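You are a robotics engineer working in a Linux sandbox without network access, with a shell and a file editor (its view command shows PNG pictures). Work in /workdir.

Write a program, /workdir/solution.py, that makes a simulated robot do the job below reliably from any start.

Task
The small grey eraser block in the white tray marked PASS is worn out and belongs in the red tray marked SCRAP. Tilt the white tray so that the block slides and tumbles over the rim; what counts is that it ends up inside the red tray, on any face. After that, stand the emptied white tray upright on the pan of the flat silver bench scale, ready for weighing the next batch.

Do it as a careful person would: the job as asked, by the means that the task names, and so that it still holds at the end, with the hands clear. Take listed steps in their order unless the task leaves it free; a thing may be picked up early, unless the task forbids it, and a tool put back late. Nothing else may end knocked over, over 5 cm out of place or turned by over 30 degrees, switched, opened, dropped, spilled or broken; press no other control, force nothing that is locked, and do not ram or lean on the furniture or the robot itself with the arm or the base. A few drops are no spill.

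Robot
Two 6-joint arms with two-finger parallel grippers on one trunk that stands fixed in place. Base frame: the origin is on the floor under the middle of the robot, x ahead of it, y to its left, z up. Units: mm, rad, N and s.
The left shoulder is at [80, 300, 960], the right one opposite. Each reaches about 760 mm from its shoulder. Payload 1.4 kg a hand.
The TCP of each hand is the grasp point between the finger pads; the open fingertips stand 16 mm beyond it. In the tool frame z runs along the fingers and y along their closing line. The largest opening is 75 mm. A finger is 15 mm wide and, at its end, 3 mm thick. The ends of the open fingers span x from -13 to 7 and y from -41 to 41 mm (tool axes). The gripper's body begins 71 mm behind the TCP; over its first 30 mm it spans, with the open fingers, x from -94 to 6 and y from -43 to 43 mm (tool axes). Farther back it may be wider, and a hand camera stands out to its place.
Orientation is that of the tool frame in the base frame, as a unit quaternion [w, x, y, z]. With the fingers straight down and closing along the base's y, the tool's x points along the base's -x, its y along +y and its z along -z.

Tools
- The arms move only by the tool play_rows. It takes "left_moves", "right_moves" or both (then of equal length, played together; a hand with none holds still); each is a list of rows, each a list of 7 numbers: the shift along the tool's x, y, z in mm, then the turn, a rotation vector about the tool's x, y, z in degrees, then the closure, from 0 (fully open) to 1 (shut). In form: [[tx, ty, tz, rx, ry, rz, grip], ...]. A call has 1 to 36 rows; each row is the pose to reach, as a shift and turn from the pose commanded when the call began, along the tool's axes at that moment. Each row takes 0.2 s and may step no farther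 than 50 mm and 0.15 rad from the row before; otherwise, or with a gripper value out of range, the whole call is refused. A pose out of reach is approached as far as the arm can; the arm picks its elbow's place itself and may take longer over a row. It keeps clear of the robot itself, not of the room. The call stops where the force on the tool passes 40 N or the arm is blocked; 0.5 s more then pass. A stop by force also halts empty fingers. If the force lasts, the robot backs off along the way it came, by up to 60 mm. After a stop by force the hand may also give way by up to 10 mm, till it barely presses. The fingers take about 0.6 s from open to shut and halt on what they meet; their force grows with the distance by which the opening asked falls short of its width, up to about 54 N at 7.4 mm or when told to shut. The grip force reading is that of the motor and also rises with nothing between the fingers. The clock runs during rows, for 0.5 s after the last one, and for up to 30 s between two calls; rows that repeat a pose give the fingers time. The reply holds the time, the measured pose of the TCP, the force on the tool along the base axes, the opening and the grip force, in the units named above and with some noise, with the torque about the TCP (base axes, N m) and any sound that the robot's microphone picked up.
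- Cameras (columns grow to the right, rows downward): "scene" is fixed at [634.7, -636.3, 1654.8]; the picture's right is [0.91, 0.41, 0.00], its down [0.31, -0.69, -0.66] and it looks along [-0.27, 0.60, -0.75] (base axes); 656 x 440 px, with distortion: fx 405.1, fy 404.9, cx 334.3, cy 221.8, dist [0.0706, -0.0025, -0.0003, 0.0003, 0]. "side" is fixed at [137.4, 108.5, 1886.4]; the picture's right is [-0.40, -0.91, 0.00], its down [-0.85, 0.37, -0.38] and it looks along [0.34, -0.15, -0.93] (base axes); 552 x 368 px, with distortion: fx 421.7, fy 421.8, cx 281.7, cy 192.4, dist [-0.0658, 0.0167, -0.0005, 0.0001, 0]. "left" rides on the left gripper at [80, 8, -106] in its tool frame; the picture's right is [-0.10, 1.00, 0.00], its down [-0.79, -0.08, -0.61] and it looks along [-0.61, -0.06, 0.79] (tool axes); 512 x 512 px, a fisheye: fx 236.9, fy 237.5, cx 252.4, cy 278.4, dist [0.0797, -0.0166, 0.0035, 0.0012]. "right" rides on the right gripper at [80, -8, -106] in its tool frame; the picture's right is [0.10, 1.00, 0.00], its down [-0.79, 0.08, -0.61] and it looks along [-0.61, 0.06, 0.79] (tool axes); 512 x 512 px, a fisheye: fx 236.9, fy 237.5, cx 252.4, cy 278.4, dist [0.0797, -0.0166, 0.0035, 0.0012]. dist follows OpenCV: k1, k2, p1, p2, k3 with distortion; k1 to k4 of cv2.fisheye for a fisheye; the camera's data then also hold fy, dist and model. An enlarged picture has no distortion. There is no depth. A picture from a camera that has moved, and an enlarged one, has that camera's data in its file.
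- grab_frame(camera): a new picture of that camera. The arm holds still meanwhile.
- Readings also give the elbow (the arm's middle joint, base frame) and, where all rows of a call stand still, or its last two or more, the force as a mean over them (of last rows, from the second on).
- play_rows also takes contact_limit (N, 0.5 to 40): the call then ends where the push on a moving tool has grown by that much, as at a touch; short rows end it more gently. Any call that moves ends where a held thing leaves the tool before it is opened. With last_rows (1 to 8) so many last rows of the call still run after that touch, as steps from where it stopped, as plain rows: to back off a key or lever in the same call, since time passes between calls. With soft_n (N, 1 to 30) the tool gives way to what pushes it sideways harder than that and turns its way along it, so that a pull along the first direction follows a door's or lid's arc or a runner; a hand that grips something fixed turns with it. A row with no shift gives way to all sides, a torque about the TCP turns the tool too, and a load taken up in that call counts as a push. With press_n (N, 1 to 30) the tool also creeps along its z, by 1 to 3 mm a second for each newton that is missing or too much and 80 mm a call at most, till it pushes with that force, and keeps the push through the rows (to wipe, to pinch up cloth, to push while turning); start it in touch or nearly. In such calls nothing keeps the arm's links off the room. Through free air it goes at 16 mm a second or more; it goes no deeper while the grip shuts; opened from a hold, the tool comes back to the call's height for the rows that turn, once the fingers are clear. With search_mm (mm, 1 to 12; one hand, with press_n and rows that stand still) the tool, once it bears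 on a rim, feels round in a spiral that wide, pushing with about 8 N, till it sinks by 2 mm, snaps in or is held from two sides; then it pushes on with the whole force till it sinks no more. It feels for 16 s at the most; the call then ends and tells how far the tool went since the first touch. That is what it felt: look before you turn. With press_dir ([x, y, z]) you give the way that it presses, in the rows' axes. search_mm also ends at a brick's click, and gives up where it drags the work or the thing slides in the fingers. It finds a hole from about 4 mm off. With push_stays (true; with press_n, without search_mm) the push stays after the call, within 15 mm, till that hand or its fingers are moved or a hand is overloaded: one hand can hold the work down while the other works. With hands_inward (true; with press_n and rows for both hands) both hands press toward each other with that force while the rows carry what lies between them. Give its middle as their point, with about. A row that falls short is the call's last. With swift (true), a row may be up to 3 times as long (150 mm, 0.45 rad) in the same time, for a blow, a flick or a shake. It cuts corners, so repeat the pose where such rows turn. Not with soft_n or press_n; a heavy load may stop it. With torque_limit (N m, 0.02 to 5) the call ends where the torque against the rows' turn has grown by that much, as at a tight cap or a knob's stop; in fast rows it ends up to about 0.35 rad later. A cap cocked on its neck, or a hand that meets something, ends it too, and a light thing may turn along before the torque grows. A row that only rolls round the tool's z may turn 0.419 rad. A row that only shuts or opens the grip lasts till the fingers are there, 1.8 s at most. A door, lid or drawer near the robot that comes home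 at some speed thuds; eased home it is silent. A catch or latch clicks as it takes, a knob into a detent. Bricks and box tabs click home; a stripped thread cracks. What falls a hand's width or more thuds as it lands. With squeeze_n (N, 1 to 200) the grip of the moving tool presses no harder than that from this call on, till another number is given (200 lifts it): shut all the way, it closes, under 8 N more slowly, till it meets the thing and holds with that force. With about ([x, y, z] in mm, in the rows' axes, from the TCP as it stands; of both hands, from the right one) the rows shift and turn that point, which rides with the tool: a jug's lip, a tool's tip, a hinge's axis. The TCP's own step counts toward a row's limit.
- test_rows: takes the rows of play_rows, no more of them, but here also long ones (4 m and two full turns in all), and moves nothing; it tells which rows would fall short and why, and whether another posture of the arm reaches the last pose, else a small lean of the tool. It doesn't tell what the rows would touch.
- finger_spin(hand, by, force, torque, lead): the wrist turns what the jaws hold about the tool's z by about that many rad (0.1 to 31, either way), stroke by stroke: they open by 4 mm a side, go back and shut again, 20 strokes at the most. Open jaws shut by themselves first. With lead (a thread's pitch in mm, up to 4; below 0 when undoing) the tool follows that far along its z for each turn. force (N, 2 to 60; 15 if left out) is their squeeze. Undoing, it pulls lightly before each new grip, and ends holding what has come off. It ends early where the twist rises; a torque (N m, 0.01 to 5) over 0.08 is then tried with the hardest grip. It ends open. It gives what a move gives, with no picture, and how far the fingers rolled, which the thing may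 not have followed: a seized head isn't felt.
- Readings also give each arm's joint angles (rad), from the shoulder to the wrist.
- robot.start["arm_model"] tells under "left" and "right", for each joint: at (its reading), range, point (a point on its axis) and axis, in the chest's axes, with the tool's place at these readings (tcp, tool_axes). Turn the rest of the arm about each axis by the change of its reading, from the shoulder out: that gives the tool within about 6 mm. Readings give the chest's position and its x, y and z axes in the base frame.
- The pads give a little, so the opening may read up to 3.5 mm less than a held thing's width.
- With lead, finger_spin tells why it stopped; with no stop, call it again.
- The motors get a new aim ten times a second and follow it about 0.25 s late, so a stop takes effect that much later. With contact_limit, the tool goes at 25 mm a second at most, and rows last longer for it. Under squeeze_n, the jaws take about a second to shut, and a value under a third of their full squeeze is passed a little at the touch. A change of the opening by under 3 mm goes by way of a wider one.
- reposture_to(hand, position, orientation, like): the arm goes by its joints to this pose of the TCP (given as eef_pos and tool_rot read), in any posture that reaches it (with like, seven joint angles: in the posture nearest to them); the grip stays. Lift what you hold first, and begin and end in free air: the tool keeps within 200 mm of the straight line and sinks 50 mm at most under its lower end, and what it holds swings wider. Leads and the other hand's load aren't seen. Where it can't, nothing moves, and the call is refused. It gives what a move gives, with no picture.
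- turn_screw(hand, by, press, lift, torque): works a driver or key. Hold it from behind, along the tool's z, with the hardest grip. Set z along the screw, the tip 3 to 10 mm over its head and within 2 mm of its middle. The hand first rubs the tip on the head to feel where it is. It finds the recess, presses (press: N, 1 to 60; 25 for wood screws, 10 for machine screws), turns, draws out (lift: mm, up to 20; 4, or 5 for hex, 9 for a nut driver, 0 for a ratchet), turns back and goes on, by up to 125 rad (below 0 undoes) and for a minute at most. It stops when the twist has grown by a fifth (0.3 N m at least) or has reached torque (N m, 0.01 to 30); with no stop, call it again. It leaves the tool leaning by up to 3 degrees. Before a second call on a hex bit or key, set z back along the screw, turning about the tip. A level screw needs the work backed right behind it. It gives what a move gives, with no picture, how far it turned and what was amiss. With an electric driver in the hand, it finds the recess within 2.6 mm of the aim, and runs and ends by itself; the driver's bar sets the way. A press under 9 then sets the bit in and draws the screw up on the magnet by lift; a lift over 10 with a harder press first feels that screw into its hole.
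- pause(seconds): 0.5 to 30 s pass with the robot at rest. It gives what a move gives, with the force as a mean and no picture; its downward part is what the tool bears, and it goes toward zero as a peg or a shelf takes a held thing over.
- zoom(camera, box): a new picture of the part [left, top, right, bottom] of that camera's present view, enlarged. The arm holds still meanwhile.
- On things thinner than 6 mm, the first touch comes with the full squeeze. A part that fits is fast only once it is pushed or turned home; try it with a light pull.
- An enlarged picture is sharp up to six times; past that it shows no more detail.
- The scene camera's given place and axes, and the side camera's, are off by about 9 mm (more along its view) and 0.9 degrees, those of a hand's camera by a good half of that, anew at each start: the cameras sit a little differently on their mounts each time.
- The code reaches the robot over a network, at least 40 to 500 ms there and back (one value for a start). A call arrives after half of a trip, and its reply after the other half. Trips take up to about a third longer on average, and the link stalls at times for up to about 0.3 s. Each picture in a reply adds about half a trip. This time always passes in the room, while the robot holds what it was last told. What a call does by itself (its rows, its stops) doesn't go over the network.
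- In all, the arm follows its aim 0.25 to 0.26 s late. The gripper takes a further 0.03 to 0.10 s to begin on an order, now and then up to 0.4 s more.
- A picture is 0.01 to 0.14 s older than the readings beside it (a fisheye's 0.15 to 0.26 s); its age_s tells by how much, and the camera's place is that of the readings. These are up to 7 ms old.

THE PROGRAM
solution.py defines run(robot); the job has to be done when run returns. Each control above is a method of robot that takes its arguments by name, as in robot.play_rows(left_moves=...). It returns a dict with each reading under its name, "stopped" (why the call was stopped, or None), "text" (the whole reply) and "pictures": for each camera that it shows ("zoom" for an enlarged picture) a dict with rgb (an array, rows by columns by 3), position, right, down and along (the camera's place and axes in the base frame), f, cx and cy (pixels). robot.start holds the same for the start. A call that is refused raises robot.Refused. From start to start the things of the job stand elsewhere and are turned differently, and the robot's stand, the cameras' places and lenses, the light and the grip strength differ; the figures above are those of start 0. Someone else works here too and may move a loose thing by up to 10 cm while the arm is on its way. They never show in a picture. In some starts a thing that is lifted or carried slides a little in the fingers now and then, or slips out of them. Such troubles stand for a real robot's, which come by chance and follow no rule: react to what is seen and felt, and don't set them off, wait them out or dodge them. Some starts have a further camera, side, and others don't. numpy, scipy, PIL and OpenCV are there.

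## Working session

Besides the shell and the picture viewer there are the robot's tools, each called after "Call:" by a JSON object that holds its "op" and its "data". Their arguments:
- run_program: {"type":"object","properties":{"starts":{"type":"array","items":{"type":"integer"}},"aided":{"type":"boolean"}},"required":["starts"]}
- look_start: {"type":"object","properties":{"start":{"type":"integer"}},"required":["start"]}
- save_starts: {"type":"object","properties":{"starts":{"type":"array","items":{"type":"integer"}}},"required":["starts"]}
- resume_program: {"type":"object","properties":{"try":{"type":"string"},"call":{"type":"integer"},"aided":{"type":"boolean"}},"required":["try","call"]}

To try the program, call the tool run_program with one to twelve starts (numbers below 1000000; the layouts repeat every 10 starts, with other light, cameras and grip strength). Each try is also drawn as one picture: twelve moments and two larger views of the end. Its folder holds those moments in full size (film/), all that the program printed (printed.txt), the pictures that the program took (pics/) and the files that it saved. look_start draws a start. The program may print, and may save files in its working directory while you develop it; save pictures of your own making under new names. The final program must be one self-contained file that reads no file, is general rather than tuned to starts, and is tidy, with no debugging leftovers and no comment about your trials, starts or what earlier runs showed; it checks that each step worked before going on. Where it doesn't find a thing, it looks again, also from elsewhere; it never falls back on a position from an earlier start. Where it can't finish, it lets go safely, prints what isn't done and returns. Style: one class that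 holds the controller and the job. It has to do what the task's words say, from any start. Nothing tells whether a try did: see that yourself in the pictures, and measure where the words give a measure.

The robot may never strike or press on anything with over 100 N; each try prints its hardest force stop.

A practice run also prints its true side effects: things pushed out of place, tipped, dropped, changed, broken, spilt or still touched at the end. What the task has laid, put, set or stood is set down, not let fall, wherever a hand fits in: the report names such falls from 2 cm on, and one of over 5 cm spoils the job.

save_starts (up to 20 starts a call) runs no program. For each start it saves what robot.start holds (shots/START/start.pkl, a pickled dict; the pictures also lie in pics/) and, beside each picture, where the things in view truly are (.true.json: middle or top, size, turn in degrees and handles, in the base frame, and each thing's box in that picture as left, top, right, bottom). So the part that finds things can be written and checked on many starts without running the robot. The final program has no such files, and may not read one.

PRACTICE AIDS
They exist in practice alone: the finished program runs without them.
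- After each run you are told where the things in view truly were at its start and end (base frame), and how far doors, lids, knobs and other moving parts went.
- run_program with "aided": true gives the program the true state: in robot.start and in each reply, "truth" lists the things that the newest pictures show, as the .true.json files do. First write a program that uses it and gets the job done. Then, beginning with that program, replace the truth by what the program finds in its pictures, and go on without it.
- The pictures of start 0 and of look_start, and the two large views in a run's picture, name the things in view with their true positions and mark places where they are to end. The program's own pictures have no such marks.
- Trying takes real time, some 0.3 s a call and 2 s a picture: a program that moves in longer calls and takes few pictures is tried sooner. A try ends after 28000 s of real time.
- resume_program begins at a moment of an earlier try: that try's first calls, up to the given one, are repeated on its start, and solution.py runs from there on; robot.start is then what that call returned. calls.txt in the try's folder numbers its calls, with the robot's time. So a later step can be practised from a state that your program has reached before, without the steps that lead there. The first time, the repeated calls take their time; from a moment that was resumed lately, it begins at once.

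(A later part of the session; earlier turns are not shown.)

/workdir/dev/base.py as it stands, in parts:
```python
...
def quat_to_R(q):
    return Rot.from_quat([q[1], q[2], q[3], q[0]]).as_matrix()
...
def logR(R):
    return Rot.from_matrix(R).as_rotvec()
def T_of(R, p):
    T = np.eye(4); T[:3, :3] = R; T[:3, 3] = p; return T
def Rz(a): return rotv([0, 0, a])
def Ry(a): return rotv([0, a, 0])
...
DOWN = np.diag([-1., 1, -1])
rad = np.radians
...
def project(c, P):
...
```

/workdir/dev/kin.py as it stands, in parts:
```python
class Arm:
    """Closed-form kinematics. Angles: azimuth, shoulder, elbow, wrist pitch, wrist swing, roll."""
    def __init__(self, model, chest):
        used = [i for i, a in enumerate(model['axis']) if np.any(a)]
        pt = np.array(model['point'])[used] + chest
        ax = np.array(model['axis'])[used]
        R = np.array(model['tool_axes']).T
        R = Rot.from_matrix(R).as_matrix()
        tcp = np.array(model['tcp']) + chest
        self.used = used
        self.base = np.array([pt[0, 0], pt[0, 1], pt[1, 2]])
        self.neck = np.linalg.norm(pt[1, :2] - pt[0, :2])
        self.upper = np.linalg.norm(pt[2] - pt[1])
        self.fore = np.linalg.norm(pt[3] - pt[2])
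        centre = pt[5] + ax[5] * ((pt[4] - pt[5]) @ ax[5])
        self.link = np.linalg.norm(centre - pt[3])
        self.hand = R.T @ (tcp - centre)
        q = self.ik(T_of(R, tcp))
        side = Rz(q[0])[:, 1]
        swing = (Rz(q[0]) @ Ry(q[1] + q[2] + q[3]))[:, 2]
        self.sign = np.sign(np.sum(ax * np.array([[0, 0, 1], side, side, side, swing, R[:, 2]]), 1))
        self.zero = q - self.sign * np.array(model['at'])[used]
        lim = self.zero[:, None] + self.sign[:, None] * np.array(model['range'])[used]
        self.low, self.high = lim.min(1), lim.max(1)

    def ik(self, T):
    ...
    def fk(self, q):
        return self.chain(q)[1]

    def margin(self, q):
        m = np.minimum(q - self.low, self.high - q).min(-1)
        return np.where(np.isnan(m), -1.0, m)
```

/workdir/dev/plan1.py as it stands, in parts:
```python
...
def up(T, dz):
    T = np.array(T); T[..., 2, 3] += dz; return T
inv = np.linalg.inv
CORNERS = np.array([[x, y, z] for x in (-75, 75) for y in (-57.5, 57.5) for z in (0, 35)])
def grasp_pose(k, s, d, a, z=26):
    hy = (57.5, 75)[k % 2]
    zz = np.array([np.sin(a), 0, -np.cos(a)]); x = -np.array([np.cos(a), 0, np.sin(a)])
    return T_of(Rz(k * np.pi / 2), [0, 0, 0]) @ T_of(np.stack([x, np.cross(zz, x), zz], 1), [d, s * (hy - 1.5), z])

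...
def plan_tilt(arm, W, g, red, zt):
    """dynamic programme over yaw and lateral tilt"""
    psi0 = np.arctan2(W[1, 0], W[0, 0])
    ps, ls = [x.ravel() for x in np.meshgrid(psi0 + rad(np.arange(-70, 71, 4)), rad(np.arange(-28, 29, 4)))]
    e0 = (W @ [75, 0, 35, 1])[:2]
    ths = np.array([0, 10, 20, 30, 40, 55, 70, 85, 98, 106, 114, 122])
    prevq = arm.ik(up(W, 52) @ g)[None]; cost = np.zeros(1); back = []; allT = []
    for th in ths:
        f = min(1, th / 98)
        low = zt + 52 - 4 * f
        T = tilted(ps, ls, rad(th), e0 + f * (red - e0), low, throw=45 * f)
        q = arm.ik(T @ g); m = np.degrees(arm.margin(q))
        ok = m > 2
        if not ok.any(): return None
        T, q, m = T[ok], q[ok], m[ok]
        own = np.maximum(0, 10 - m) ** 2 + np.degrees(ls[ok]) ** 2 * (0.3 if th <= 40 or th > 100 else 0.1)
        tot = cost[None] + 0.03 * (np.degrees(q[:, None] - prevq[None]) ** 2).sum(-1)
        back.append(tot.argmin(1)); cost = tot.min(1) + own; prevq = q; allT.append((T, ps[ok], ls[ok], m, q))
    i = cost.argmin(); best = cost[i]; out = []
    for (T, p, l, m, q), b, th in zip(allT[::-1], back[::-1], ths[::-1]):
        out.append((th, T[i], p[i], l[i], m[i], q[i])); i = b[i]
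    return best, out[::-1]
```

```bash
cd /workdir && sed -i 's/self.low, self.high = lim.min(1), lim.max(1)/self.low, self.high = lim.min(1), lim.max(1); self.low[2] = 0.2/' dev/kin.py && cat > dev/ctl3.py <<'EOF'
class C3:
    def __init__(s, robot):
        s.r = robot; s.last = robot.start; s.grip = {'left': 0., 'right': 0.}; s.log = []
        s.arm = {h: Arm(robot.start['arm_model'][h], np.array(robot.start['chest position'])) for h in ('left', 'right')}
        s.cmd = {h: s.pose(h) for h in s.arm}
        s.truth = robot.start['truth']
    def pose(s, h):
        return T_of(quat_to_R(s.last[h + '_tool_rot']), s.last[h + '_eef_pos'])
    def note(s, tag, rep, **kw):
        s.log.append((tag, rep, dict(cmd={h: s.cmd[h].copy() for h in s.cmd}, read={h: s.pose(h) for h in s.cmd}, gap={h: s.last[h + '_finger_gap'] for h in s.cmd}, **kw)))
    def go(s, h, Ts, grip=None, mm=30, ang=0.1, hold=0, tag='', **kw):
        if grip is not None: s.grip[h] = grip
        a = s.arm[h]; P = []; cur = s.cmd[h]
        for T in Ts:
            q0, q1 = a.ik(cur), a.ik(T)
            if a.margin(q1) < 0: print('UNREACHABLE', tag, np.degrees(q1).round()); raise RuntimeError
            n = 1
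            while True:
                seg = [cur] + [a.fk(q0 + (q1 - q0) * i / n) for i in range(1, n + 1)]
                over = max(max(np.linalg.norm(A[:3, 3] - B[:3, 3]) / mm, np.linalg.norm(logR(A[:3, :3].T @ B[:3, :3])) / ang) for A, B in zip(seg, seg[1:]))
                if over <= 1: break
                n = max(n + 1, int(n * over))
            P += seg[1:]; cur = T
        P += [P[-1]] * hold
        while P:
            ch, P = P[:36], P[36:]
            rows = []
            for T in ch:
                D = inv(s.cmd[h]) @ T
                rows.append([*map(float, D[:3, 3]), *map(float, np.degrees(logR(D[:3, :3]))), float(s.grip[h])])
            s.last = s.r.play_rows(**{h + '_moves': rows}, **kw)
            s.cmd[h] = ch[-1]
            s.note('move ' + tag, s.last, hand=h)
            extra = [l for l in s.last['text'].split('\n') if not l.startswith(('time', 'left_', 'right_', 'chest', 'left joints allow', 'right joints allow'))]
            if extra: print('   EXTRA', extra)
            if s.last['stopped']:
                print('STOPPED', s.last['stopped']); s.cmd[h] = s.pose(h); break
        print(tag, h, 't', s.last['time'], 'at', s.last[h + '_eef_pos'], 'lag', np.round(s.pose(h)[:3, 3] - s.cmd[h][:3, 3], 1), np.degrees(a.ik(s.pose(h)) - a.ik(s.cmd[h])).round(1), 'F', s.last[h + '_wrist_force'], 'gap', s.last[h + '_finger_gap'], s.last[h + '_finger_force'])
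        return s.last
    def settle(s, h, T, **kw):
        s.go(h, [T @ inv(s.pose(h)) @ s.cmd[h]], **kw)
    def grab(s, cam, tag=''):
        rep = s.r.grab_frame(camera=cam); s.note('grab ' + tag, rep, cam=cam); s.truth = rep['truth']; return rep
    def zoom(s, cam, pts, tag=''):
        c = s.r.start['pictures'].get(cam)
        if c is None: return
        uv = project(c, pts); H, Wd = c['rgb'].shape[:2]
        box = [*np.maximum(uv.min(0) - 15, 0), *np.minimum(uv.max(0) + 15, [Wd - 1, H - 1])]
        if box[2] - box[0] < 20 or box[3] - box[1] < 20: return
        rep = s.r.zoom(camera=cam, box=[int(b) for b in box]); s.note('zoom ' + tag, rep, cam=cam); s.truth = rep['truth']; return rep
    def save(s):
        pickle.dump([('start', s.r.start, {})] + s.log, open('log.pkl', 'wb'))
    def tr(s):
        print('      ', [(t['name'][:5], t['centre'], t['yaw'], t['tilt']) for t in s.truth if t['name'] in ('deck eraser block', 'parts tray')])

def pts_of(T):
    return CORNERS @ T[:3, :3].T + T[:3, 3]
def tray_pose(t):
    return T_of(Rz(rad(t['yaw'])), [*t['centre'][:2], t['foot_top_z'][0]])

def best_transfer(c, W, W2):
    best = None
    for h, arm in c.arm.items():
        for k in range(4):
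            for s in (1, -1):
                for a in (0, 10, 20, 30):
                    g = grasp_pose(k, s, 0, rad(a))
                    m = np.degrees(arm.margin(arm.ik(np.array([up(X, z) @ g for X in (W, W2) for z in (0, 45)] + [up(W, 70) @ g])))).min()
                    v = min(m, 20) - 0.15 * a - 3 * (k % 2)
                    if best is None or v > best[0]: best = (v, h, g, k, s, a, m)
    print('transfer', best[1], best[3:])
    return best[1:3]

def run(robot):
    c = C3(robot)
    try: job(c)
    finally: c.save()

def job(c):
    def things():
        c.grab('scene', 'survey')
        tr = sorted([t for t in c.truth if t['name'] == 'parts tray'], key=lambda t: t['centre'][1])
        pan = [t for t in c.truth if t['name'] == 'bench scale pan'][0]
        W = tray_pose(tr[1])
        if W[1, 0] < 0: W = W @ T_of(Rz(np.pi), [0, 0, 0])
        c.tr()
        return W, tray_pose(tr[0]), T_of(Rz(rad(pan['yaw'] + 180)), pan['top'])
    ready = {h: T_of(Ry(rad(-30)) @ DOWN, [340, y, 1080]) for h, y in (('left', 330), ('right', -330))}
    for h in ('left', 'right'):
        T = c.cmd[h].copy(); T[2, 3] = max(T[2, 3], 990)
        c.go(h, [T, ready[h]], tag='ready')
    W, R, S = things()
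    def pick(h, W, g):
        c.go(h, [up(W, 70) @ g], grip=0.5, tag='look'); c.grab(h, 'look')
        W2 = things()[0]
        if np.linalg.norm(W2[:3, 3] - W[:3, 3]) > 5: print('WHITE MOVED'); W = W2
        c.go(h, [up(W, 35) @ g], tag='pre'); c.settle(h, up(W, 35) @ g, tag='pre'); c.grab(h, 'pre')
        c.settle(h, up(W, 4) @ g, mm=10, tag='down'); c.grab(h, 'down')
        c.go(h, [c.cmd[h]], grip=1., hold=2, tag='shut'); c.grab(h, 'shut')
        c.go(h, [up(c.cmd[h], 25)], mm=10, tag='lift'); c.grab(h, 'lift'); c.tr()
    def place(h, W, g):
        c.go(h, [up(W, 35) @ g], tag='over'); c.grab(h, 'over'); c.tr()
        c.settle(h, up(W, 4) @ g, mm=8, tag='set'); c.grab(h, 'set'); c.tr()
        c.go(h, [c.cmd[h]], grip=0.65, hold=2, tag='open')
        c.go(h, [up(c.cmd[h], 60)], mm=15, tag='away'); c.grab(h, 'away'); c.tr()
        c.go(h, [ready[h]], tag='ready')
    g = grasp_pose(0, 1, -42, rad(40)); arm = c.arm['right']
    if arm.margin(arm.ik(up(W, 70) @ g)) < 0.1:
        W2 = T_of(Rz(rad(70)), W[:3, 3] + [-10, -90, 0])
        h, g2 = best_transfer(c, W, W2)
        pick(h, W, g2); place(h, W2, g2)
        W, R, S = things()
    pick('right', W, g)
    R = things()[1]
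    cost, keys = plan_tilt(arm, W, g, R[:2, 3], 900)
    K = [k[1] for k in keys]
    def watch(tag, T):
        c.grab('right', tag); c.grab('left', tag)
        for cam in ('side', 'scene'): c.zoom(cam, np.vstack([pts_of(T), pts_of(R)]), tag)
        c.tr()
    v = R[:3, 3] - [380, 200, 900]
    c.go('left', [T_of(Rz(np.arctan2(v[1], v[0])) @ Ry(rad(-45)) @ DOWN, [420, 150, 1100])], tag='watch')
    c.go('right', [T @ g for T in K[:9]], mm=20, ang=0.07, tag='tilt'); watch('tilt98', K[8])
    c.go('right', [T @ g for T in K[9:]], ang=0.035, hold=2, tag='pour'); watch('poured', K[-1])
    c.go('left', [ready['left']], tag='ready')
    c.go('right', [T @ g for T in K[::-1]], mm=25, tag='back')
    place('right', W, g)
    W, R, S = things()
    h, g2 = best_transfer(c, W, S)
    pick(h, W, g2)
    c.go(h, [up(W, 50) @ g2], tag='raise')
    place(h, S, g2)
    things()
    for cam in ('side', 'scene'): c.zoom(cam, pts_of(R), 'end'); c.zoom(cam, pts_of(S), 'end')
EOF
cat dev/base.py dev/kin.py dev/plan1.py dev/ctl3.py > solution.py
```

```text
(no output)
```

Call:
{"op": "run_program", "data": {"starts": [7], "aided": true}}

```text
start 7: the program crashed; ended at 62 s after 38 calls; force stops 0; side effects: scrap tray was pushed out of place; picture: runs/005_start7/film.png
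truly, at the start (base frame, mm): deck eraser block middle [500.0, -50.0, 921.0], turned -90.0 degrees; parts tray middle [497.0, -381.0, 917.0], turned 126.0 degrees; parts tray middle [500.0, -50.0, 917.0], turned -90.0 degrees; bench scale pan top [508.0, 180.0, 918.0], turned -90.0 degrees; bench scale tare button middle [404.0, 125.0, 919.0], slid to -0.0 (shut 0.0, open 2.0); bench scale middle [490.0, 180.0, 909.0], turned -90.0 degrees; suction cup middle [660.0, -210.0, 920.0], turned 10.0 degrees; main switch middle [347.0, 649.0, 800.0], turned to 90.0 degrees (shut 0.0, open 90.0); torn suction cup middle [700.0, -280.0, 920.0], turned 10.0 degrees; dust roller middle [710.0, 349.0, 912.0], turned -90.0 degrees; test coupon middle [680.0, -90.0, 901.0], turned -104.0 degrees; suction cup middle [750.0, -220.0, 920.0], turned 10.0 degrees
truly, at the end (base frame, mm): deck eraser block middle [489.0, -183.0, 921.0], turned 81.0 degrees; parts tray middle [495.0, -216.0, 917.0], turned 108.0 degrees; parts tray middle [508.0, -52.0, 917.0], turned -89.0 degrees; bench scale pan top [508.0, 180.0, 918.0], turned -90.0 degrees; bench scale tare button middle [404.0, 125.0, 919.0], slid to -0.0 (shut 0.0, open 2.0); bench scale middle [490.0, 180.0, 909.0], turned -90.0 degrees; suction cup middle [660.0, -210.0, 920.0], turned 10.0 degrees; torn suction cup middle [700.0, -280.0, 920.0], turned 10.0 degrees; dust roller middle [710.0, 349.0, 912.0], turned -90.0 degrees; test coupon middle [680.0, -90.0, 901.0], turned -104.0 degrees
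truly, parts that move: bench scale tare button slides from 0 (shut) to 2 (open) mm: -0 at the start, -0 to -0 on the way, -0 at the end; main switch turns from 0 (shut) to 90 (open) degrees: 90 at the start, 90 to 90 on the way, 90 at the end; exposure timer turns from 0 (shut) to 180 (open) degrees: 0 at the start, 0 to 0 on the way, 0 at the end
-395.0, 921.0], 96.0, 180), ('parts', [499.0, -408.0, 917.0], 124.0, 0), ('parts', [501.0, -414.0, 1006.0], 91.0, 120)]
ready left t 42.9 at [340.8, 328.0, 1079.7] lag [ 0.8 -2.  -0.3] [-0.3  0.5 -0.5  0.5 -0.3  0.2] F [1.1, -0.5, 0.3] gap 75.0 0.0
back right t 49.5 at [447.7, -98.6, 981.4] lag [-0.4 -4.7  3.4] [-0.2 -0.5 -0.3  0.8 -1.   0.4] F [0.0, 0.5, 2.3] gap 2.2 57.1
over right t 50.5 at [448.5, -93.6, 965.8] lag [ 4.5 -1.6  4.8] [-0.3 -0.2 -0.7  0.  -0.2 -0.8] F [6.9, 0.8, 4.5] gap 2.2 56.9
       [('deck ', [485.0, -175.0, 921.0], 84.0, 180), ('parts', [492.0, -208.0, 917.0], 111.0, 0), ('parts', [506.0, -53.0, 952.0], -90.0, 1)]
set right t 52.8 at [457.0, -86.8, 961.0] lag [17.6  3.6 35.7] [-0.4 -3.  -2.3 -1.5  0.2 -0.5] F [0.9, -0.6, 10.6] gap 2.2 56.7
       [('deck ', [486.0, -175.0, 921.0], 84.0, 180), ('parts', [493.0, -208.0, 917.0], 111.0, 0), ('parts', [516.0, -47.0, 955.0], -90.0, 4)]
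open right t 54.8 at [444.8, -89.6, 933.9] lag [5.4 0.8 8.6] [-0.3 -0.8 -0.3 -0.7  0.5 -0.7] F [-0.9, -0.6, 1.9] gap 26.4 0.0
away right t 56.7 at [438.7, -90.7, 983.6] lag [-0.7 -0.3 -1.7] [-0.2 -0.1  0.6 -0.3  0.5 -0.5] F [-7.4, -2.0, -4.2] gap 26.4 0.0
       [('deck ', [489.0, -183.0, 921.0], 81.0, 180), ('parts', [495.0, -216.0, 917.0], 108.0, 0), ('parts', [508.0, -52.0, 917.0], -89.0, 0)]
ready right t 61.4 at [342.3, -328.4, 1079.9] lag [ 2.3  1.6 -0.1] [ 0.3  0.2 -0.  -0.4  0.2 -0.1] F [1.6, -0.7, 1.7] gap 26.4 0.1
       [('deck ', [489.0, -183.0, 921.0], 81.0, 180), ('parts', [495.0, -216.0, 917.0], 108.0, 0), ('parts', [508.0, -52.0, 917.0], -89.0, 0)]
transfer left (3, 1, 30, np.float64(-0.23423584792276106))
UNREACHABLE look [-35. -37.  11.  91.  17. -32.]
Traceback (most recent call last):
  File "solution.py", line 244, in run
    try: job(c)
         ~~~^^^
  File "solution.py", line 298, in job
    pick(h, W, g2)
    ~~~~^^^^^^^^^^
  File "solution.py", line 262, in pick
    c.go(h, [up(W, 70) @ g], grip=0.5, tag='look'); c.grab(h, 'look')
    ~~~~^^^^^^^^^^^^^^^^^^^^^^^^^^^^^^^^^^^^^^^^^^
  File "solution.py", line 184, in go
    if a.margin(q1) < 0: print('UNREACHABLE', tag, np.degrees(q1).round()); raise RuntimeError
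                                                                            ^^^^^^^^^^^^^^^^^^
RuntimeError
```

```bash
cd /workdir; head -27 runs/005_start7/printed.txt | cut -c1-200; ls runs/005_start7/pics/*.png | tr '\n' ' ' | sed 's/runs.005_start7.pics.//g'
```

```text
ready left t 2.7 at [338.5, 328.9, 1076.3] lag [-1.5 -1.1 -3.7] [-0.5  0.3  0.3  0.4  0.5 -0.2] F [2.4, -0.6, 1.8] gap 75.0 0.0
ready right t 5.6 at [338.0, -329.3, 1075.2] lag [-2.   0.7 -4.8] [ 0.3  0.4  0.4  0.4 -0.5  0.4] F [3.9, 1.3, 2.1] gap 75.0 0.1
       [('deck ', [500.0, -50.0, 921.0], -90.0, 0), ('parts', [497.0, -381.0, 917.0], 126.0, 0), ('parts', [500.0, -50.0, 917.0], -90.0, 0)]
look right t 10.2 at [442.6, -94.5, 997.1] lag [-1.4 -2.5  1.1] [-0.2 -0.9  1.1 -0.6 -0.3  0.7] F [-6.4, -1.9, -2.9] gap 38.1 0.0
       [('deck ', [500.0, -50.0, 921.0], -90.0, 0), ('parts', [497.0, -381.0, 917.0], 126.0, 0), ('parts', [500.0, -50.0, 917.0], -90.0, 0)]
pre right t 12.3 at [445.5, -94.0, 966.8] lag [ 1.5 -2.   5.8] [-0.2 -0.4 -0.6  0.4 -0.3  0.5] F [2.5, 0.4, 2.6] gap 38.1 0.2
pre right t 13.3 at [443.6, -92.4, 961.1] lag [ 1.2 -2.4  5.9] [-0.2 -0.7 -0.3  0.2 -0.6  0.6] F [0.0, -0.4, 0.9] gap 38.1 0.1
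down right t 15.3 at [443.6, -90.7, 929.9] lag [ 0.8 -1.1  5.8] [-0.1 -0.8 -0.2  0.2 -0.3  0.5] F [-0.2, 0.0, 1.2] gap 38.1 0.1
shut right t 17.4 at [447.0, -89.1, 930.3] lag [4.2 0.5 6.2] [ 0.  -0.6 -0.4 -0.4 -0.4 -0.1] F [-0.7, -0.8, 2.0] gap 2.4 56.3
lift right t 19.2 at [439.0, -92.1, 945.2] lag [-3.8 -2.5 -3.9] [-0.  -0.1  0.8  0.3 -0.4 -0.1] F [-4.5, -1.4, -2.7] gap 2.2 57.6
       [('deck ', [495.0, -51.0, 932.0], -89.0, 4), ('parts', [497.0, -381.0, 917.0], 126.0, 0), ('parts', [495.0, -51.0, 929.0], -89.0, 4)]
       [('deck ', [495.0, -51.0, 932.0], -89.0, 4), ('parts', [497.0, -381.0, 917.0], 126.0, 0), ('parts', [495.0, -51.0, 929.0], -89.0, 4)]
watch left t 24.0 at [419.0, 151.7, 1100.2] lag [-1.   1.7  0.2] [-0.1 -0.7  0.7 -0.5  0.8 -0.4] F [-5.9, 0.6, -5.0] gap 75.0 0.1
tilt right t 31.2 at [444.7, -420.6, 1064.9] lag [-0.5  3.7 -0.2] [ 0.4 -0.6 -0.1  0.3  1.5 -0.6] F [-3.9, -1.1, -0.2] gap 2.2 56.9
       [('deck ', [492.0, -430.0, 969.0], 59.0, 95), ('parts', [499.0, -400.0, 917.0], 126.0, 0), ('parts', [502.0, -429.0, 1008.0], 58.0, 95)]
pour right t 37.1 at [438.4, -383.0, 1050.6] lag [-1.8 -1.5 -1.4] [-0.1 -0.2 -0.1  0.2  1.1 -0. ] F [1.1, 0.5, 0.4] gap 2.2 57.1
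       [('deck ', [486.0, -395.0, 921.0], 96.0, 180), ('parts', [499.0, -408.0, 917.0], 124.0, 0), ('parts', [501.0, -414.0, 1006.0], 91.0, 120)]
ready left t 42.9 at [340.8, 328.0, 1079.7] lag [ 0.8 -2.  -0.3] [-0.3  0.5 -0.5  0.5 -0.3  0.2] F [1.1, -0.5, 0.3] gap 75.0 0.0
back right t 49.5 at [447.7, -98.6, 981.4] lag [-0.4 -4.7  3.4] [-0.2 -0.5 -0.3  0.8 -1.   0.4] F [0.0, 0.5, 2.3] gap 2.2 57.1
over right t 50.5 at [448.5, -93.6, 965.8] lag [ 4.5 -1.6  4.8] [-0.3 -0.2 -0.7  0.  -0.2 -0.8] F [6.9, 0.8, 4.5] gap 2.2 56.9
       [('deck ', [485.0, -175.0, 921.0], 84.0, 180), ('parts', [492.0, -208.0, 917.0], 111.0, 0), ('parts', [506.0, -53.0, 952.0], -90.0, 1)]
set right t 52.8 at [457.0, -86.8, 961.0] lag [17.6  3.6 35.7] [-0.4 -3.  -2.3 -1.5  0.2 -0.5] F [0.9, -0.6, 10.6] gap 2.2 56.7
       [('deck ', [486.0, -175.0, 921.0], 84.0, 180), ('parts', [493.0, -208.0, 917.0], 111.0, 0), ('parts', [516.0, -47.0, 955.0], -90.0, 4)]
open right t 54.8 at [444.8, -89.6, 933.9] lag [5.4 0.8 8.6] [-0.3 -0.8 -0.3 -0.7  0.5 -0.7] F [-0.9, -0.6, 1.9] gap 26.4 0.0
away right t 56.7 at [438.7, -90.7, 983.6] lag [-0.7 -0.3 -1.7] [-0.2 -0.1  0.6 -0.3  0.5 -0.5] F [-7.4, -2.0, -4.2] gap 26.4 0.0
       [('deck ', [489.0, -183.0, 921.0], 81.0, 180), ('parts', [495.0, -216.0, 917.0], 108.0, 0), ('parts', [508.0, -52.0, 917.0], -89.0, 0)]
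ready right t 61.4 at [342.3, -328.4, 1079.9] lag [ 2.3  1.6 -0.1] [ 0.3  0.2 -0.  -0.4  0.2 -0.1] F [1.6, -0.7, 1.7] gap 26.4 0.1
000_left.png 000_right.png 000_scene.png 000_side.png 004_scene.png 006_right.png 007_scene.png 010_right.png 012_right.png 015_right.png 017_right.png 018_scene.png 022_right.png 023_left.png 024_zoom.png 025_zoom.png 028_right.png 029_left.png 030_zoom.png 031_zoom.png 037_right.png 039_right.png 043_right.png 046_scene.png 
```

View /workdir/runs/005_start7/film.png

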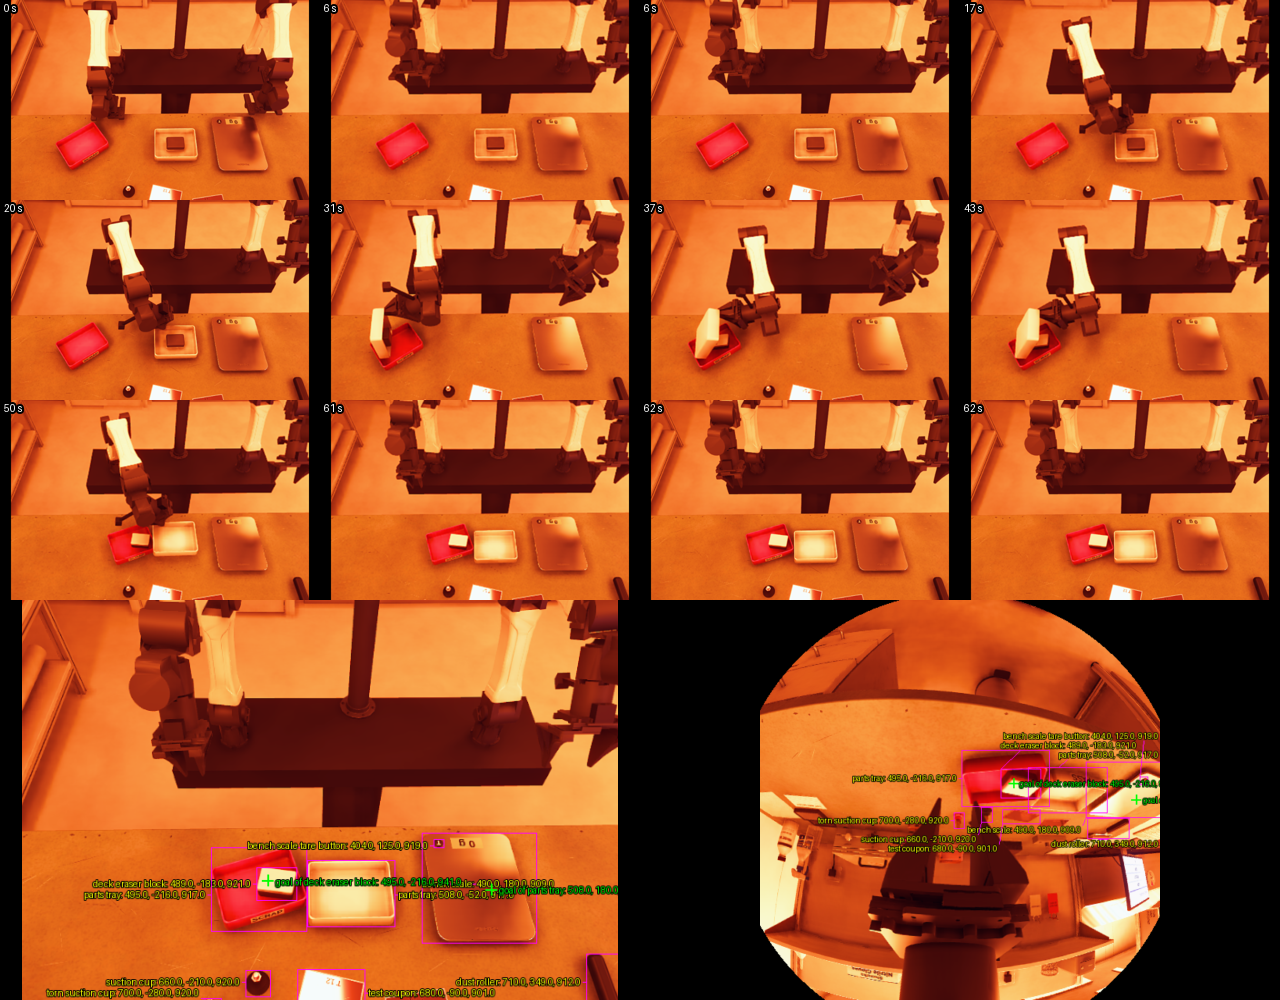

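```bash
cd /workdir && cat > /tmp/t.py <<'EOF'
for f in ('base','kin','plan1'): exec(open(f'dev/{f}.py').read())
st=pickle.load(open('shots/3/start.pkl','rb'))
arms={h:Arm(st['arm_model'][h],np.array(st['chest position'])) for h in ('left','right')}
for Wp in ([500,50],[500,0],[600,50],[500,-100],[500,-50],[450,0],[600,-50],[600,-100]):
  W=T_of(Rz(rad(90)),[*Wp,900]); res=[]
  for h,arm in arms.items():
    for k in range(4):
      for s in (1,-1):
        for a in (0,10,20,30,40,45):
          best=None
          for d in ((-42,0) if k%2==0 else (-25,0)):
            g=grasp_pose(k,s,d,rad(a))
            m0=np.degrees(arm.margin(arm.ik(np.array([up(W,z)@g for z in (0,45,70)])))).min()
            for yaw in (90,75,105):
              S=T_of(Rz(rad(yaw)),[Wp[0]+8,Wp[1]+230,918])
              m1=np.degrees(arm.margin(arm.ik(np.array([up(S,z)@g for z in (0,35)])))).min()
              r=(int(min(m0,m1)),h[0],k,s,a,d,yaw)
              if best is None or r[0]>best[0]+3: best=r
          if best[0]>5: res.append(best)
  print(Wp,sorted(res,key=lambda r:-min(r[0],18)+r[4]*.1)[:7])
  g=grasp_pose(0,1,-42,rad(40)); arm=arms['right']
  print('    direct',[(yaw,int(np.degrees(arm.margin(arm.ik(np.array([up(T_of(Rz(rad(yaw)),[Wp[0]+8,Wp[1]+230,918]),z)@g for z in (0,35)])))).min())) for yaw in (90,75,60,45,30,0)])
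EOF
python3 /tmp/t.py
```

```text
[500, 50] [(33, 'l', 3, 1, 30, -25, 90), (19, 'l', 2, -1, 40, 0, 105), (16, 'l', 3, 1, 20, -25, 90), (49, 'l', 3, 1, 40, -25, 90), (29, 'l', 3, -1, 40, -25, 90), (20, 'l', 2, -1, 45, 0, 105), (57, 'l', 3, 1, 45, -25, 90)]
    direct [(90, -57), (75, -57), (60, -57), (45, -57), (30, -57), (0, -57)]
[500, 0] [(28, 'l', 3, 1, 30, -25, 90), (25, 'l', 2, -1, 40, 0, 105), (45, 'l', 3, 1, 40, -25, 90), (29, 'l', 2, -1, 45, 0, 105), (53, 'l', 3, 1, 45, -25, 90), (16, 'l', 3, -1, 45, -25, 90), (13, 'l', 2, -1, 30, -42, 105)]
    direct [(90, -57), (75, -57), (60, -57), (45, -57), (30, -57), (0, -57)]
[600, 50] [(31, 'l', 3, 1, 40, -25, 90), (42, 'l', 3, 1, 45, -25, 90)]
    direct [(90, -57), (75, -57), (60, -57), (45, -57), (30, -57), (0, -57)]
[500, -100] [(19, 'l', 2, -1, 40, -42, 105), (27, 'l', 3, 1, 40, -25, 90), (21, 'r', 3, -1, 40, -25, 105), (30, 'l', 2, -1, 45, -42, 105), (37, 'l', 3, 1, 45, -25, 90), (18, 'r', 0, 1, 45, -42, 90), (34, 'r', 3, -1, 45, -25, 105)]
    direct [(90, 8), (75, 24), (60, 27), (45, 19), (30, -57), (0, -57)]
[500, -50] [(21, 'l', 3, 1, 30, -25, 90), (25, 'l', 2, -1, 40, -42, 105), (39, 'l', 3, 1, 40, -25, 90), (31, 'l', 2, -1, 45, -42, 105), (48, 'l', 3, 1, 45, -25, 90), (16, 'r', 0, 1, 45, -42, 75), (9, 'l', 2, -1, 30, -42, 90)]
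    direct [(90, -57), (75, -57), (60, -57), (45, -57), (30, -57), (0, -57)]
[450, 0] [(18, 'l', 3, 1, 20, -25, 90), (20, 'l', 2, -1, 30, -42, 105), (32, 'l', 3, 1, 30, -25, 90), (29, 'l', 2, -1, 40, 0, 105), (46, 'l', 3, 1, 40, -25, 90), (23, 'l', 3, -1, 40, -25, 90), (31, 'l', 2, -1, 45, 0, 105)]
    direct [(90, -57), (75, -57), (60, -57), (45, -57), (30, -57), (0, -57)]
[600, -50] [(13, 'l', 3, 1, 45, -25, 90)]
    direct [(90, -57), (75, -57), (60, -57), (45, -57), (30, -57), (0, -57)]
[600, -100] []
    direct [(90, -57), (75, -57), (60, -57), (45, -57), (30, -57), (0, -57)]
```

```bash
cd /workdir && python3 - <<'EOF'
s=open('dev/plan1.py').read()
s=s.replace("""    ths = np.array([0, 10, 20, 30, 40, 55, 70, 85, 98, 106, 114, 122])
    prevq = arm.ik(up(W, 52) @ g)[None]; cost = np.zeros(1); back = []; allT = []
    for th in ths:
        f = min(1, th / 98)
        low = zt + 52 - 4 * f
""","""    ths = np.array([0, 10, 20, 30, 40, 55, 70, 85, 98, 106, 114, 122])
    fs = [0, 0, 0, 0, 0, 0, 0.1, 0.55, 1, 1, 1, 1]
    lows = [30, 30, 30, 30, 32, 50, 72, 75, 72, 66, 64, 64]
    prevq = arm.ik(up(W, 30) @ g)[None]; cost = np.zeros(1); back = []; allT = []
    for th, f, low in zip(ths, fs, lows):
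        low = zt + low
""").replace("rad(np.arange(-70, 71, 4))","rad(np.arange(-40, 61, 4))").replace("e0 = (W @ [75, 0, 35, 1])[:2]","e0 = (W @ [75, 0, 35, 1])[:2]; e1 = (W @ [20, 0, 35, 1])[:2]").replace("e0 + f * (red - e0), low","(e0 + min(1, th / 30) * (e1 - e0)) * (1 - f) + f * red, low")
open('dev/plan1.py','w').write(s)
s=open('dev/ctl3.py').read()
s=s.replace("for a in (0, 10, 20, 30):\n                    g = grasp_pose(k, s, 0, rad(a))","for a in (0, 10, 20, 30, 35, 40):\n                    g = grasp_pose(k, s, -20, rad(a))")
s=s.replace("v = min(m, 20) - 0.15 * a - 3 * (k % 2)","v = min(m, 20) - 0.15 * a")
s=s.replace("""    K = [k[1] for k in keys]
""","""    K = [k[1] for k in keys]
    print([(int(th),round(np.degrees(p)),round(np.degrees(l)),int(m)) for th,T,p,l,m,q in keys])
""")
s=s.replace("""    c.go('right', [T @ g for T in K[:9]], mm=20, ang=0.07, tag='tilt'); watch""","""    c.go('right', [T @ g for T in K[:5]], mm=20, ang=0.07, tag='tilt'); c.grab('right', 'tilt40'); c.tr()
    c.go('right', [T @ g for T in K[5:9]], mm=20, ang=0.07, tag='tilt'); watch""")
s=s.replace("""c.go(h, [up(W, 35) @ g], tag='over'); c.grab(h, 'over'); c.tr()""","""c.go(h, [up(W, 35) @ g], tag='over'); c.grab(h, 'over'); c.tr()
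        if W[2, 3] > 910:
            for cam in ('side', 'scene'): c.zoom(cam, np.vstack([pts_of(up(W, 35)), W[:3, 3] + [[-130, -85, 0], [-130, 85, 0], [92, 85, 0], [92, -85, 0]]]), 'over')""")
open('dev/ctl3.py','w').write(s)
EOF
cat dev/base.py dev/kin.py dev/plan1.py dev/ctl3.py > solution.py
```

```text
(no output)
```

Call:
{"op": "run_program", "data": {"starts": [0,4,16], "aided": true}}

```text
start 0: the program ran to its end; ended at 76 s after 69 calls; force stops 0; side effects: none; picture: runs/006_start0/film.png
truly, at the start (base frame, mm): deck eraser block middle [500.0, 50.0, 921.0], turned -90.0 degrees; parts tray middle [542.0, -292.0, 917.0], turned -110.0 degrees; parts tray middle [500.0, 50.0, 917.0], turned -90.0 degrees; bench scale pan top [508.0, 280.0, 918.0], turned -90.0 degrees; bench scale tare button middle [404.0, 225.0, 919.0], slid to -0.0 (shut 0.0, open 2.0); bench scale middle [490.0, 280.0, 909.0], turned -90.0 degrees; suction cup middle [660.0, -110.0, 920.0], turned 10.0 degrees; torn suction cup middle [700.0, -180.0, 920.0], turned 10.0 degrees; dust roller middle [710.0, 449.0, 912.0], turned -90.0 degrees; test coupon middle [710.0, 150.0, 901.0], turned -82.0 degrees
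truly, at the end (base frame, mm): deck eraser block middle [551.0, -221.0, 926.0], turned 124.0 degrees; parts tray middle [551.0, -263.0, 917.0], turned -110.0 degrees; parts tray middle [508.0, 278.0, 935.0], turned -92.0 degrees; bench scale pan top [508.0, 280.0, 918.0], turned -90.0 degrees; bench scale tare button middle [404.0, 225.0, 919.0], slid to -0.0 (shut 0.0, open 2.0); bench scale middle [490.0, 280.0, 909.0], turned -90.0 degrees; dust roller middle [710.0, 449.0, 912.0], turned -90.0 degrees; suction cup middle [660.0, -110.0, 920.0], turned 10.0 degrees; torn suction cup middle [700.0, -180.0, 920.0], turned 10.0 degrees; test coupon middle [710.0, 150.0, 901.0], turned -82.0 degrees
truly, parts that move: bench scale tare button slides from 0 (shut) to 2 (open) mm: -0 at the start, -0 to -0 on the way, -0 at the end; exposure timer turns from 0 (shut) to 180 (open) degrees: 0 at the start, 0 to 0 on the way, 0 at the end; exposure box start button slides from 0 (shut) to 4 (open) mm: -0 at the start, -0 to -0 on the way, -0 at the end; dust roller drum turns from 0 (shut) to 360 (open) degrees: -0 at the start, -0 to -0 on the way, -0 at the end
.0, 917.0], -110.0, 0), ('parts', [505.0, 60.0, 917.0], -86.0, 0)]
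transfer left (3, 1, 30, np.float64(32.51767582634778))
look left t 58.5 at [477.7, 134.0, 997.4] lag [-2.2  2.1  1.4] [ 0.2 -0.4  0.2  0.4 -0.3  0.4] F [-8.5, 4.7, -4.2] gap 38.0 0.0
       [('deck ', [551.0, -221.0, 926.0], 124.0, 90), ('parts', [551.0, -263.0, 917.0], -110.0, 0), ('parts', [505.0, 60.0, 917.0], -86.0, 0)]
pre left t 59.8 at [480.6, 132.4, 965.1] lag [0.7 0.5 4.1] [ 0.2 -0.2 -0.6  0.5 -0.3  0.3] F [2.3, -0.2, 3.3] gap 38.0 0.1
pre left t 60.6 at [479.4, 132.2, 960.5] lag [0.2 0.7 3.6] [ 0.2 -0.4 -0.2  0.2 -0.2  0.3] F [2.5, 0.2, 4.6] gap 38.0 0.0
down left t 62.1 at [480.2, 131.8, 933.0] lag [0.4 0.6 6.6] [ 0.1 -0.7 -0.3  0.4 -0.2  0.2] F [0.2, -0.8, 1.0] gap 38.0 0.1
shut left t 63.6 at [481.4, 130.8, 931.4] lag [ 1.6 -0.4  5. ] [ 0.2 -0.4 -0.4  0.1 -0.3 -0.2] F [-0.9, 1.3, 2.1] gap 2.4 54.5
lift left t 64.9 at [476.8, 132.9, 947.7] lag [-3.   1.7 -3.7] [ 0.2  0.2  0.3  0.5 -0.4 -0.1] F [-4.0, 2.9, -3.3] gap 2.3 54.1
       [('deck ', [551.0, -221.0, 926.0], 124.0, 90), ('parts', [551.0, -263.0, 917.0], -110.0, 0), ('parts', [500.0, 63.0, 931.0], -87.0, 2)]
raise left t 65.8 at [477.7, 134.5, 969.4] lag [-2.2  2.6 -6.6] [ 0.3  0.5  0.3  0.4 -0.2 -0.1] F [4.4, -4.0, 1.4] gap 2.3 54.3
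over left t 68.0 at [486.7, 353.4, 972.5] lag [-1.3 -0.1 -6.5] [-0.2  1.1 -0.4  0.8  0.6 -0.6] F [0.3, -0.3, -1.5] gap 1.9 54.1
       [('deck ', [551.0, -221.0, 926.0], 124.0, 90), ('parts', [551.0, -263.0, 917.0], -110.0, 0), ('parts', [506.0, 280.0, 939.0], -91.0, 2)]
set left t 69.8 at [488.0, 353.4, 966.6] lag [-1.1 -0.2 12.1] [-0.1 -0.8 -1.6  2.1  0.5 -0.6] F [1.2, -0.9, 6.4] gap 1.9 54.0
       [('deck ', [551.0, -221.0, 926.0], 124.0, 90), ('parts', [551.0, -263.0, 917.0], -110.0, 0), ('parts', [507.0, 278.0, 938.0], -92.0, 2)]
open left t 71.7 at [487.5, 352.6, 967.3] lag [-1.6 -1.  12.8] [-0.3 -1.  -1.6  2.1  0.7 -0.7] F [0.8, 0.4, 1.4] gap 25.9 0.0
away left t 73.3 at [488.5, 352.9, 1014.7] lag [-0.6 -0.7  0.2] [-0.2 -0.3  0.3 -0.2  0.4 -0.3] F [-4.8, -1.3, -3.4] gap 25.9 0.1
       [('deck ', [551.0, -221.0, 926.0], 124.0, 90), ('parts', [551.0, -263.0, 917.0], -110.0, 0), ('parts', [508.0, 278.0, 935.0], -92.0, 0)]
ready left t 75.2 at [342.4, 330.5, 1080.0] lag [2.4 0.5 0. ] [ 0.1  0.4 -0.2 -0.3 -0.2  0.1] F [4.3, 2.2, 4.9] gap 25.9 0.0
       [('deck ', [551.0, -221.0, 926.0], 124.0, 90), ('parts', [551.0, -263.0, 917.0], -110.0, 0), ('parts', [508.0, 278.0, 935.0], -92.0, 0)]

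start 4: the program crashed; ended at 20 s after 20 calls; force stops 0; side effects: none; picture: runs/006_start4/film.png
truly, at the start (base frame, mm): deck eraser block middle [600.0, 50.0, 921.0], turned -90.0 degrees; parts tray middle [540.0, -259.0, 917.0], turned 83.0 degrees; parts tray middle [600.0, 50.0, 917.0], turned -90.0 degrees; bench scale pan top [608.0, 280.0, 918.0], turned -90.0 degrees; bench scale tare button middle [504.0, 225.0, 919.0], slid to -0.0 (shut 0.0, open 2.0); bench scale middle [590.0, 280.0, 909.0], turned -90.0 degrees; dust roller middle [810.0, 449.0, 912.0], turned -90.0 degrees; test coupon middle [810.0, 150.0, 901.0], turned -82.0 degrees
truly, at the end (base frame, mm): deck eraser block middle [597.0, -43.0, 921.0], turned -109.0 degrees; parts tray middle [540.0, -259.0, 917.0], turned 83.0 degrees; parts tray middle [598.0, -43.0, 917.0], turned -109.0 degrees; bench scale pan top [608.0, 280.0, 918.0], turned -90.0 degrees; test coupon middle [780.0, 10.0, 901.0], turned -104.0 degrees; suction cup middle [760.0, -110.0, 920.0], turned 10.0 degrees; bench scale tare button middle [504.0, 225.0, 919.0], slid to -0.0 (shut 0.0, open 2.0); test coupon middle [810.0, 150.0, 901.0], turned -82.0 degrees; bench scale middle [590.0, 280.0, 909.0], turned -90.0 degrees; torn suction cup middle [800.0, -180.0, 920.0], turned 10.0 degrees; suction cup middle [850.0, -120.0, 920.0], turned 10.0 degrees; tooling pin middle [900.0, -30.0, 919.0], turned -90.0 degrees; tooling pin middle [950.0, 204.0, 925.0], turned -90.0 degrees; pin block middle [950.0, 220.0, 913.0], turned -90.0 degrees; tooling pin middle [950.0, 236.0, 925.0], turned -90.0 degrees; tooling pin middle [950.0, 268.0, 925.0], turned -90.0 degrees
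truly, parts that move: bench scale tare button slides from 0 (shut) to 2 (open) mm: -0 at the start, -0 to -0 on the way, -0 at the end
3] F [2.3, -1.0, 2.2] gap 38.0 0.0
       [('deck ', [600.0, 50.0, 921.0], -90.0, 0), ('parts', [540.0, -259.0, 917.0], 83.0, 0), ('parts', [600.0, 50.0, 917.0], -90.0, 0)]
pre left t 9.7 at [579.0, 123.4, 960.7] lag [-1.  -0.1 -0.3] [-0.1  0.2 -0.4  0.6 -0.   0.4] F [4.6, -2.0, 0.6] gap 38.0 0.1
pre left t 10.5 at [580.2, 123.2, 958.8] lag [-0.8 -0.4 -2.5] [-0.1  0.5 -0.5  0.6 -0.1  0.4] F [-2.8, 1.8, -1.1] gap 38.0 0.1
down left t 11.8 at [580.8, 123.9, 931.6] lag [ 0.  -0.  -0.9] [ 0.   0.6 -1.   1.1 -0.2  0.3] F [0.2, -0.5, 1.6] gap 38.0 0.2
shut left t 13.3 at [580.3, 123.1, 929.3] lag [-0.5 -0.8 -3.2] [-0.1  0.4 -0.2  0.2 -0.1 -0. ] F [4.2, -1.5, 1.2] gap 2.3 50.0
lift left t 14.6 at [574.5, 125.3, 942.9] lag [ -6.3   1.4 -14.6] [-0.1  0.6  1.3  0.3  0.1 -0. ] F [-8.2, 4.6, -4.9] gap 2.3 50.1
       [('deck ', [596.0, 54.0, 929.0], -89.0, 3), ('parts', [540.0, -259.0, 917.0], 83.0, 0), ('parts', [596.0, 54.0, 926.0], -89.0, 3)]
over left t 16.1 at [593.9, 40.9, 957.7] lag [-2.4  5.  -3.3] [ 0.2 -0.1  0.5  0.8  0.5  0.1] F [-11.9, 6.4, -4.1] gap 2.3 50.1
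       [('deck ', [590.0, -33.0, 943.0], -108.0, 3), ('parts', [540.0, -259.0, 917.0], 83.0, 0), ('parts', [590.0, -33.0, 939.0], -108.0, 3)]
set left t 17.6 at [601.9, 31.5, 934.1] lag [3.2 0.5 0.7] [ 0.2  0.6 -1.2  0.3  0.1 -0.2] F [8.8, -4.1, 4.5] gap 2.3 49.8
       [('deck ', [597.0, -43.0, 922.0], -109.0, 1), ('parts', [540.0, -259.0, 917.0], 83.0, 0), ('parts', [598.0, -43.0, 918.0], -109.0, 1)]
open left t 20.3 at [602.3, 32.9, 933.8] lag [3.6 1.9 0.4] [ 0.4  0.8 -1.5  0.7 -0.1 -0.2] F [0.0, 0.2, 1.3] gap 26.4 0.0
UNREACHABLE away [-27.  nan  nan  nan   4.  -6.]
Traceback (most recent call last):
  File "solution.py", line 245, in run
    try: job(c)
         ~~~^^^
  File "solution.py", line 282, in job
    pick(h, W, g2); place(h, W2, g2)
                    ~~~~~^^^^^^^^^^^
  File "solution.py", line 276, in place
    c.go(h, [up(c.cmd[h], 60)], mm=15, tag='away'); c.grab(h, 'away'); c.tr()
    ~~~~^^^^^^^^^^^^^^^^^^^^^^^^^^^^^^^^^^^^^^^^^^
  File "solution.py", line 185, in go
    if a.margin(q1) < 0: print('UNREACHABLE', tag, np.degrees(q1).round()); raise RuntimeError
                                                                            ^^^^^^^^^^^^^^^^^^
RuntimeError

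start 16: the program ran to its end; ended at 98 s after 68 calls; force stops 0; side effects: none; picture: runs/006_start16/film.png
truly, at the start (base frame, mm): deck eraser block middle [500.0, -100.0, 921.0], turned -90.0 degrees; parts tray middle [439.0, -288.0, 917.0], turned -37.0 degrees; parts tray middle [500.0, -100.0, 917.0], turned -90.0 degrees; bench scale pan top [508.0, 130.0, 918.0], turned -90.0 degrees; bench scale tare button middle [404.0, 75.0, 919.0], slid to -0.0 (shut 0.0, open 2.0); bench scale middle [490.0, 130.0, 909.0], turned -90.0 degrees; main switch middle [347.0, 599.0, 800.0], turned to 90.0 degrees (shut 0.0, open 90.0); dust roller middle [710.0, 299.0, 912.0], turned -90.0 degrees
truly, at the end (base frame, mm): deck eraser block middle [441.0, -300.0, 921.0], turned 97.0 degrees; parts tray middle [439.0, -287.0, 917.0], turned -37.0 degrees; parts tray middle [508.0, 131.0, 935.0], turned -91.0 degrees; bench scale pan top [508.0, 130.0, 918.0], turned -90.0 degrees; bench scale middle [490.0, 130.0, 909.0], turned -90.0 degrees; bench scale tare button middle [404.0, 75.0, 919.0], slid to -0.0 (shut 0.0, open 2.0); suction cup middle [660.0, -260.0, 920.0], turned 10.0 degrees; main switch middle [347.0, 599.0, 800.0], turned to 90.0 degrees (shut 0.0, open 90.0); dust roller middle [710.0, 299.0, 912.0], turned -90.0 degrees; torn suction cup middle [700.0, -330.0, 920.0], turned 10.0 degrees; test coupon middle [680.0, -140.0, 901.0], turned -104.0 degrees; number pad ok key middle [649.0, 602.0, 912.0], slid to -0.0 (shut 0.0, open 2.0); suction cup middle [750.0, -270.0, 920.0], turned 10.0 degrees
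truly, parts that move: bench scale tare button slides from 0 (shut) to 2 (open) mm: -0 at the start, -0 to -0 on the way, -0 at the end; main switch turns from 0 (shut) to 90 (open) degrees: 90 at the start, 90 to 90 on the way, 90 at the end; dust roller drum turns from 0 (shut) to 360 (open) degrees: -0 at the start, -0 to -0 on the way, -0 at the end; number pad ok key slides from 0 (shut) to 2 (open) mm: -0 at the start, -0 to -0 on the way, -0 at the end
 -37.0, 0), ('parts', [501.0, -101.0, 917.0], -91.0, 0)]
transfer left (3, 1, 40, np.float64(25.46026413095515))
look left t 70.1 at [481.6, -25.7, 1000.2] lag [-0.7  1.5  4.2] [ 0.2 -0.4 -0.3  0.5 -0.6  0.2] F [0.1, 0.9, -0.4] gap 38.0 0.1
       [('deck ', [441.0, -300.0, 921.0], 97.0, 180), ('parts', [439.0, -287.0, 917.0], -37.0, 0), ('parts', [501.0, -101.0, 917.0], -91.0, 0)]
pre left t 72.4 at [481.2, -27.1, 951.5] lag [-1.1  0.1 -9.5] [ 0.1  1.4 -0.9  1.  -0.5  0.1] F [6.2, -5.6, 1.3] gap 38.0 0.1
pre left t 73.5 at [483.2, -26.9, 965.6] lag [ 0.1  0.2 -4.9] [ 0.1  0.8 -0.5  0.5 -0.3  0.1] F [5.5, -4.1, 2.5] gap 38.0 0.0
down left t 75.7 at [483.3, -27.9, 935.0] lag [ 1.  -0.5  0.1] [ 0.1  0.   0.  -0.3 -0.2  0.1] F [-0.3, 0.5, 0.4] gap 38.0 0.5
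shut left t 78.1 at [485.0, -32.6, 940.7] lag [ 2.7 -5.2  5.8] [ 0.1 -0.3 -0.4 -0.9 -0.9 -0.5] F [0.2, 0.3, 0.7] gap 2.4 56.3
lift left t 80.1 at [479.5, -25.5, 956.1] lag [-2.8  1.9 -3.8] [ 0.1 -0.2  0.9  0.1 -0.6 -0.2] F [0.6, -0.6, -0.8] gap 2.4 56.0
       [('deck ', [441.0, -300.0, 921.0], 97.0, 180), ('parts', [439.0, -287.0, 917.0], -37.0, 0), ('parts', [498.0, -84.0, 932.0], -91.0, 5)]
raise left t 81.8 at [479.6, -25.7, 974.7] lag [-2.7  1.5 -1.3] [-0.  -0.8  1.5 -0.5 -0.2 -0.1] F [-5.4, 6.2, -3.6] gap 2.4 55.8
over left t 84.5 at [485.6, 204.8, 971.6] lag [-2.4  1.3 -7.4] [-0.   1.2 -0.7  1.5  0.3  0.1] F [6.2, -1.7, -0.1] gap 2.4 56.3
       [('deck ', [441.0, -300.0, 921.0], 97.0, 180), ('parts', [439.0, -287.0, 917.0], -37.0, 0), ('parts', [499.0, 137.0, 946.0], -90.0, 5)]
set left t 87.7 at [492.9, 198.6, 959.0] lag [ 2.8 -3.7  3.5] [-0.2  0.3 -1.   0.3 -0.5 -0.2] F [0.6, 0.6, 1.4] gap 2.4 56.6
       [('deck ', [441.0, -300.0, 921.0], 97.0, 180), ('parts', [439.0, -287.0, 917.0], -37.0, 0), ('parts', [508.0, 131.0, 938.0], -91.0, 1)]
open left t 89.9 at [490.2, 200.2, 954.9] lag [ 0.1 -2.1 -0.6] [-0.1 -0.1  0.3 -0.5 -0.5  0. ] F [1.2, -0.2, 1.3] gap 26.4 0.1
away left t 91.8 at [489.9, 200.8, 1006.3] lag [-0.2 -1.5 -9.2] [-0.1  0.9  0.5 -0.3 -0.3  0.1] F [0.5, -0.2, -2.9] gap 26.4 0.1
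       [('deck ', [441.0, -300.0, 921.0], 97.0, 180), ('parts', [439.0, -287.0, 917.0], -37.0, 0), ('parts', [508.0, 131.0, 935.0], -91.0, 0)]
ready left t 94.8 at [343.3, 329.6, 1080.5] lag [ 3.3 -0.4  0.5] [-0.3  0.3 -0.2 -0.5  0.3 -0.2] F [5.4, -1.3, 4.3] gap 26.4 0.1
       [('deck ', [441.0, -300.0, 921.0], 97.0, 180), ('parts', [439.0, -287.0, 917.0], -37.0, 0), ('parts', [508.0, 131.0, 935.0], -91.0, 0)]
```

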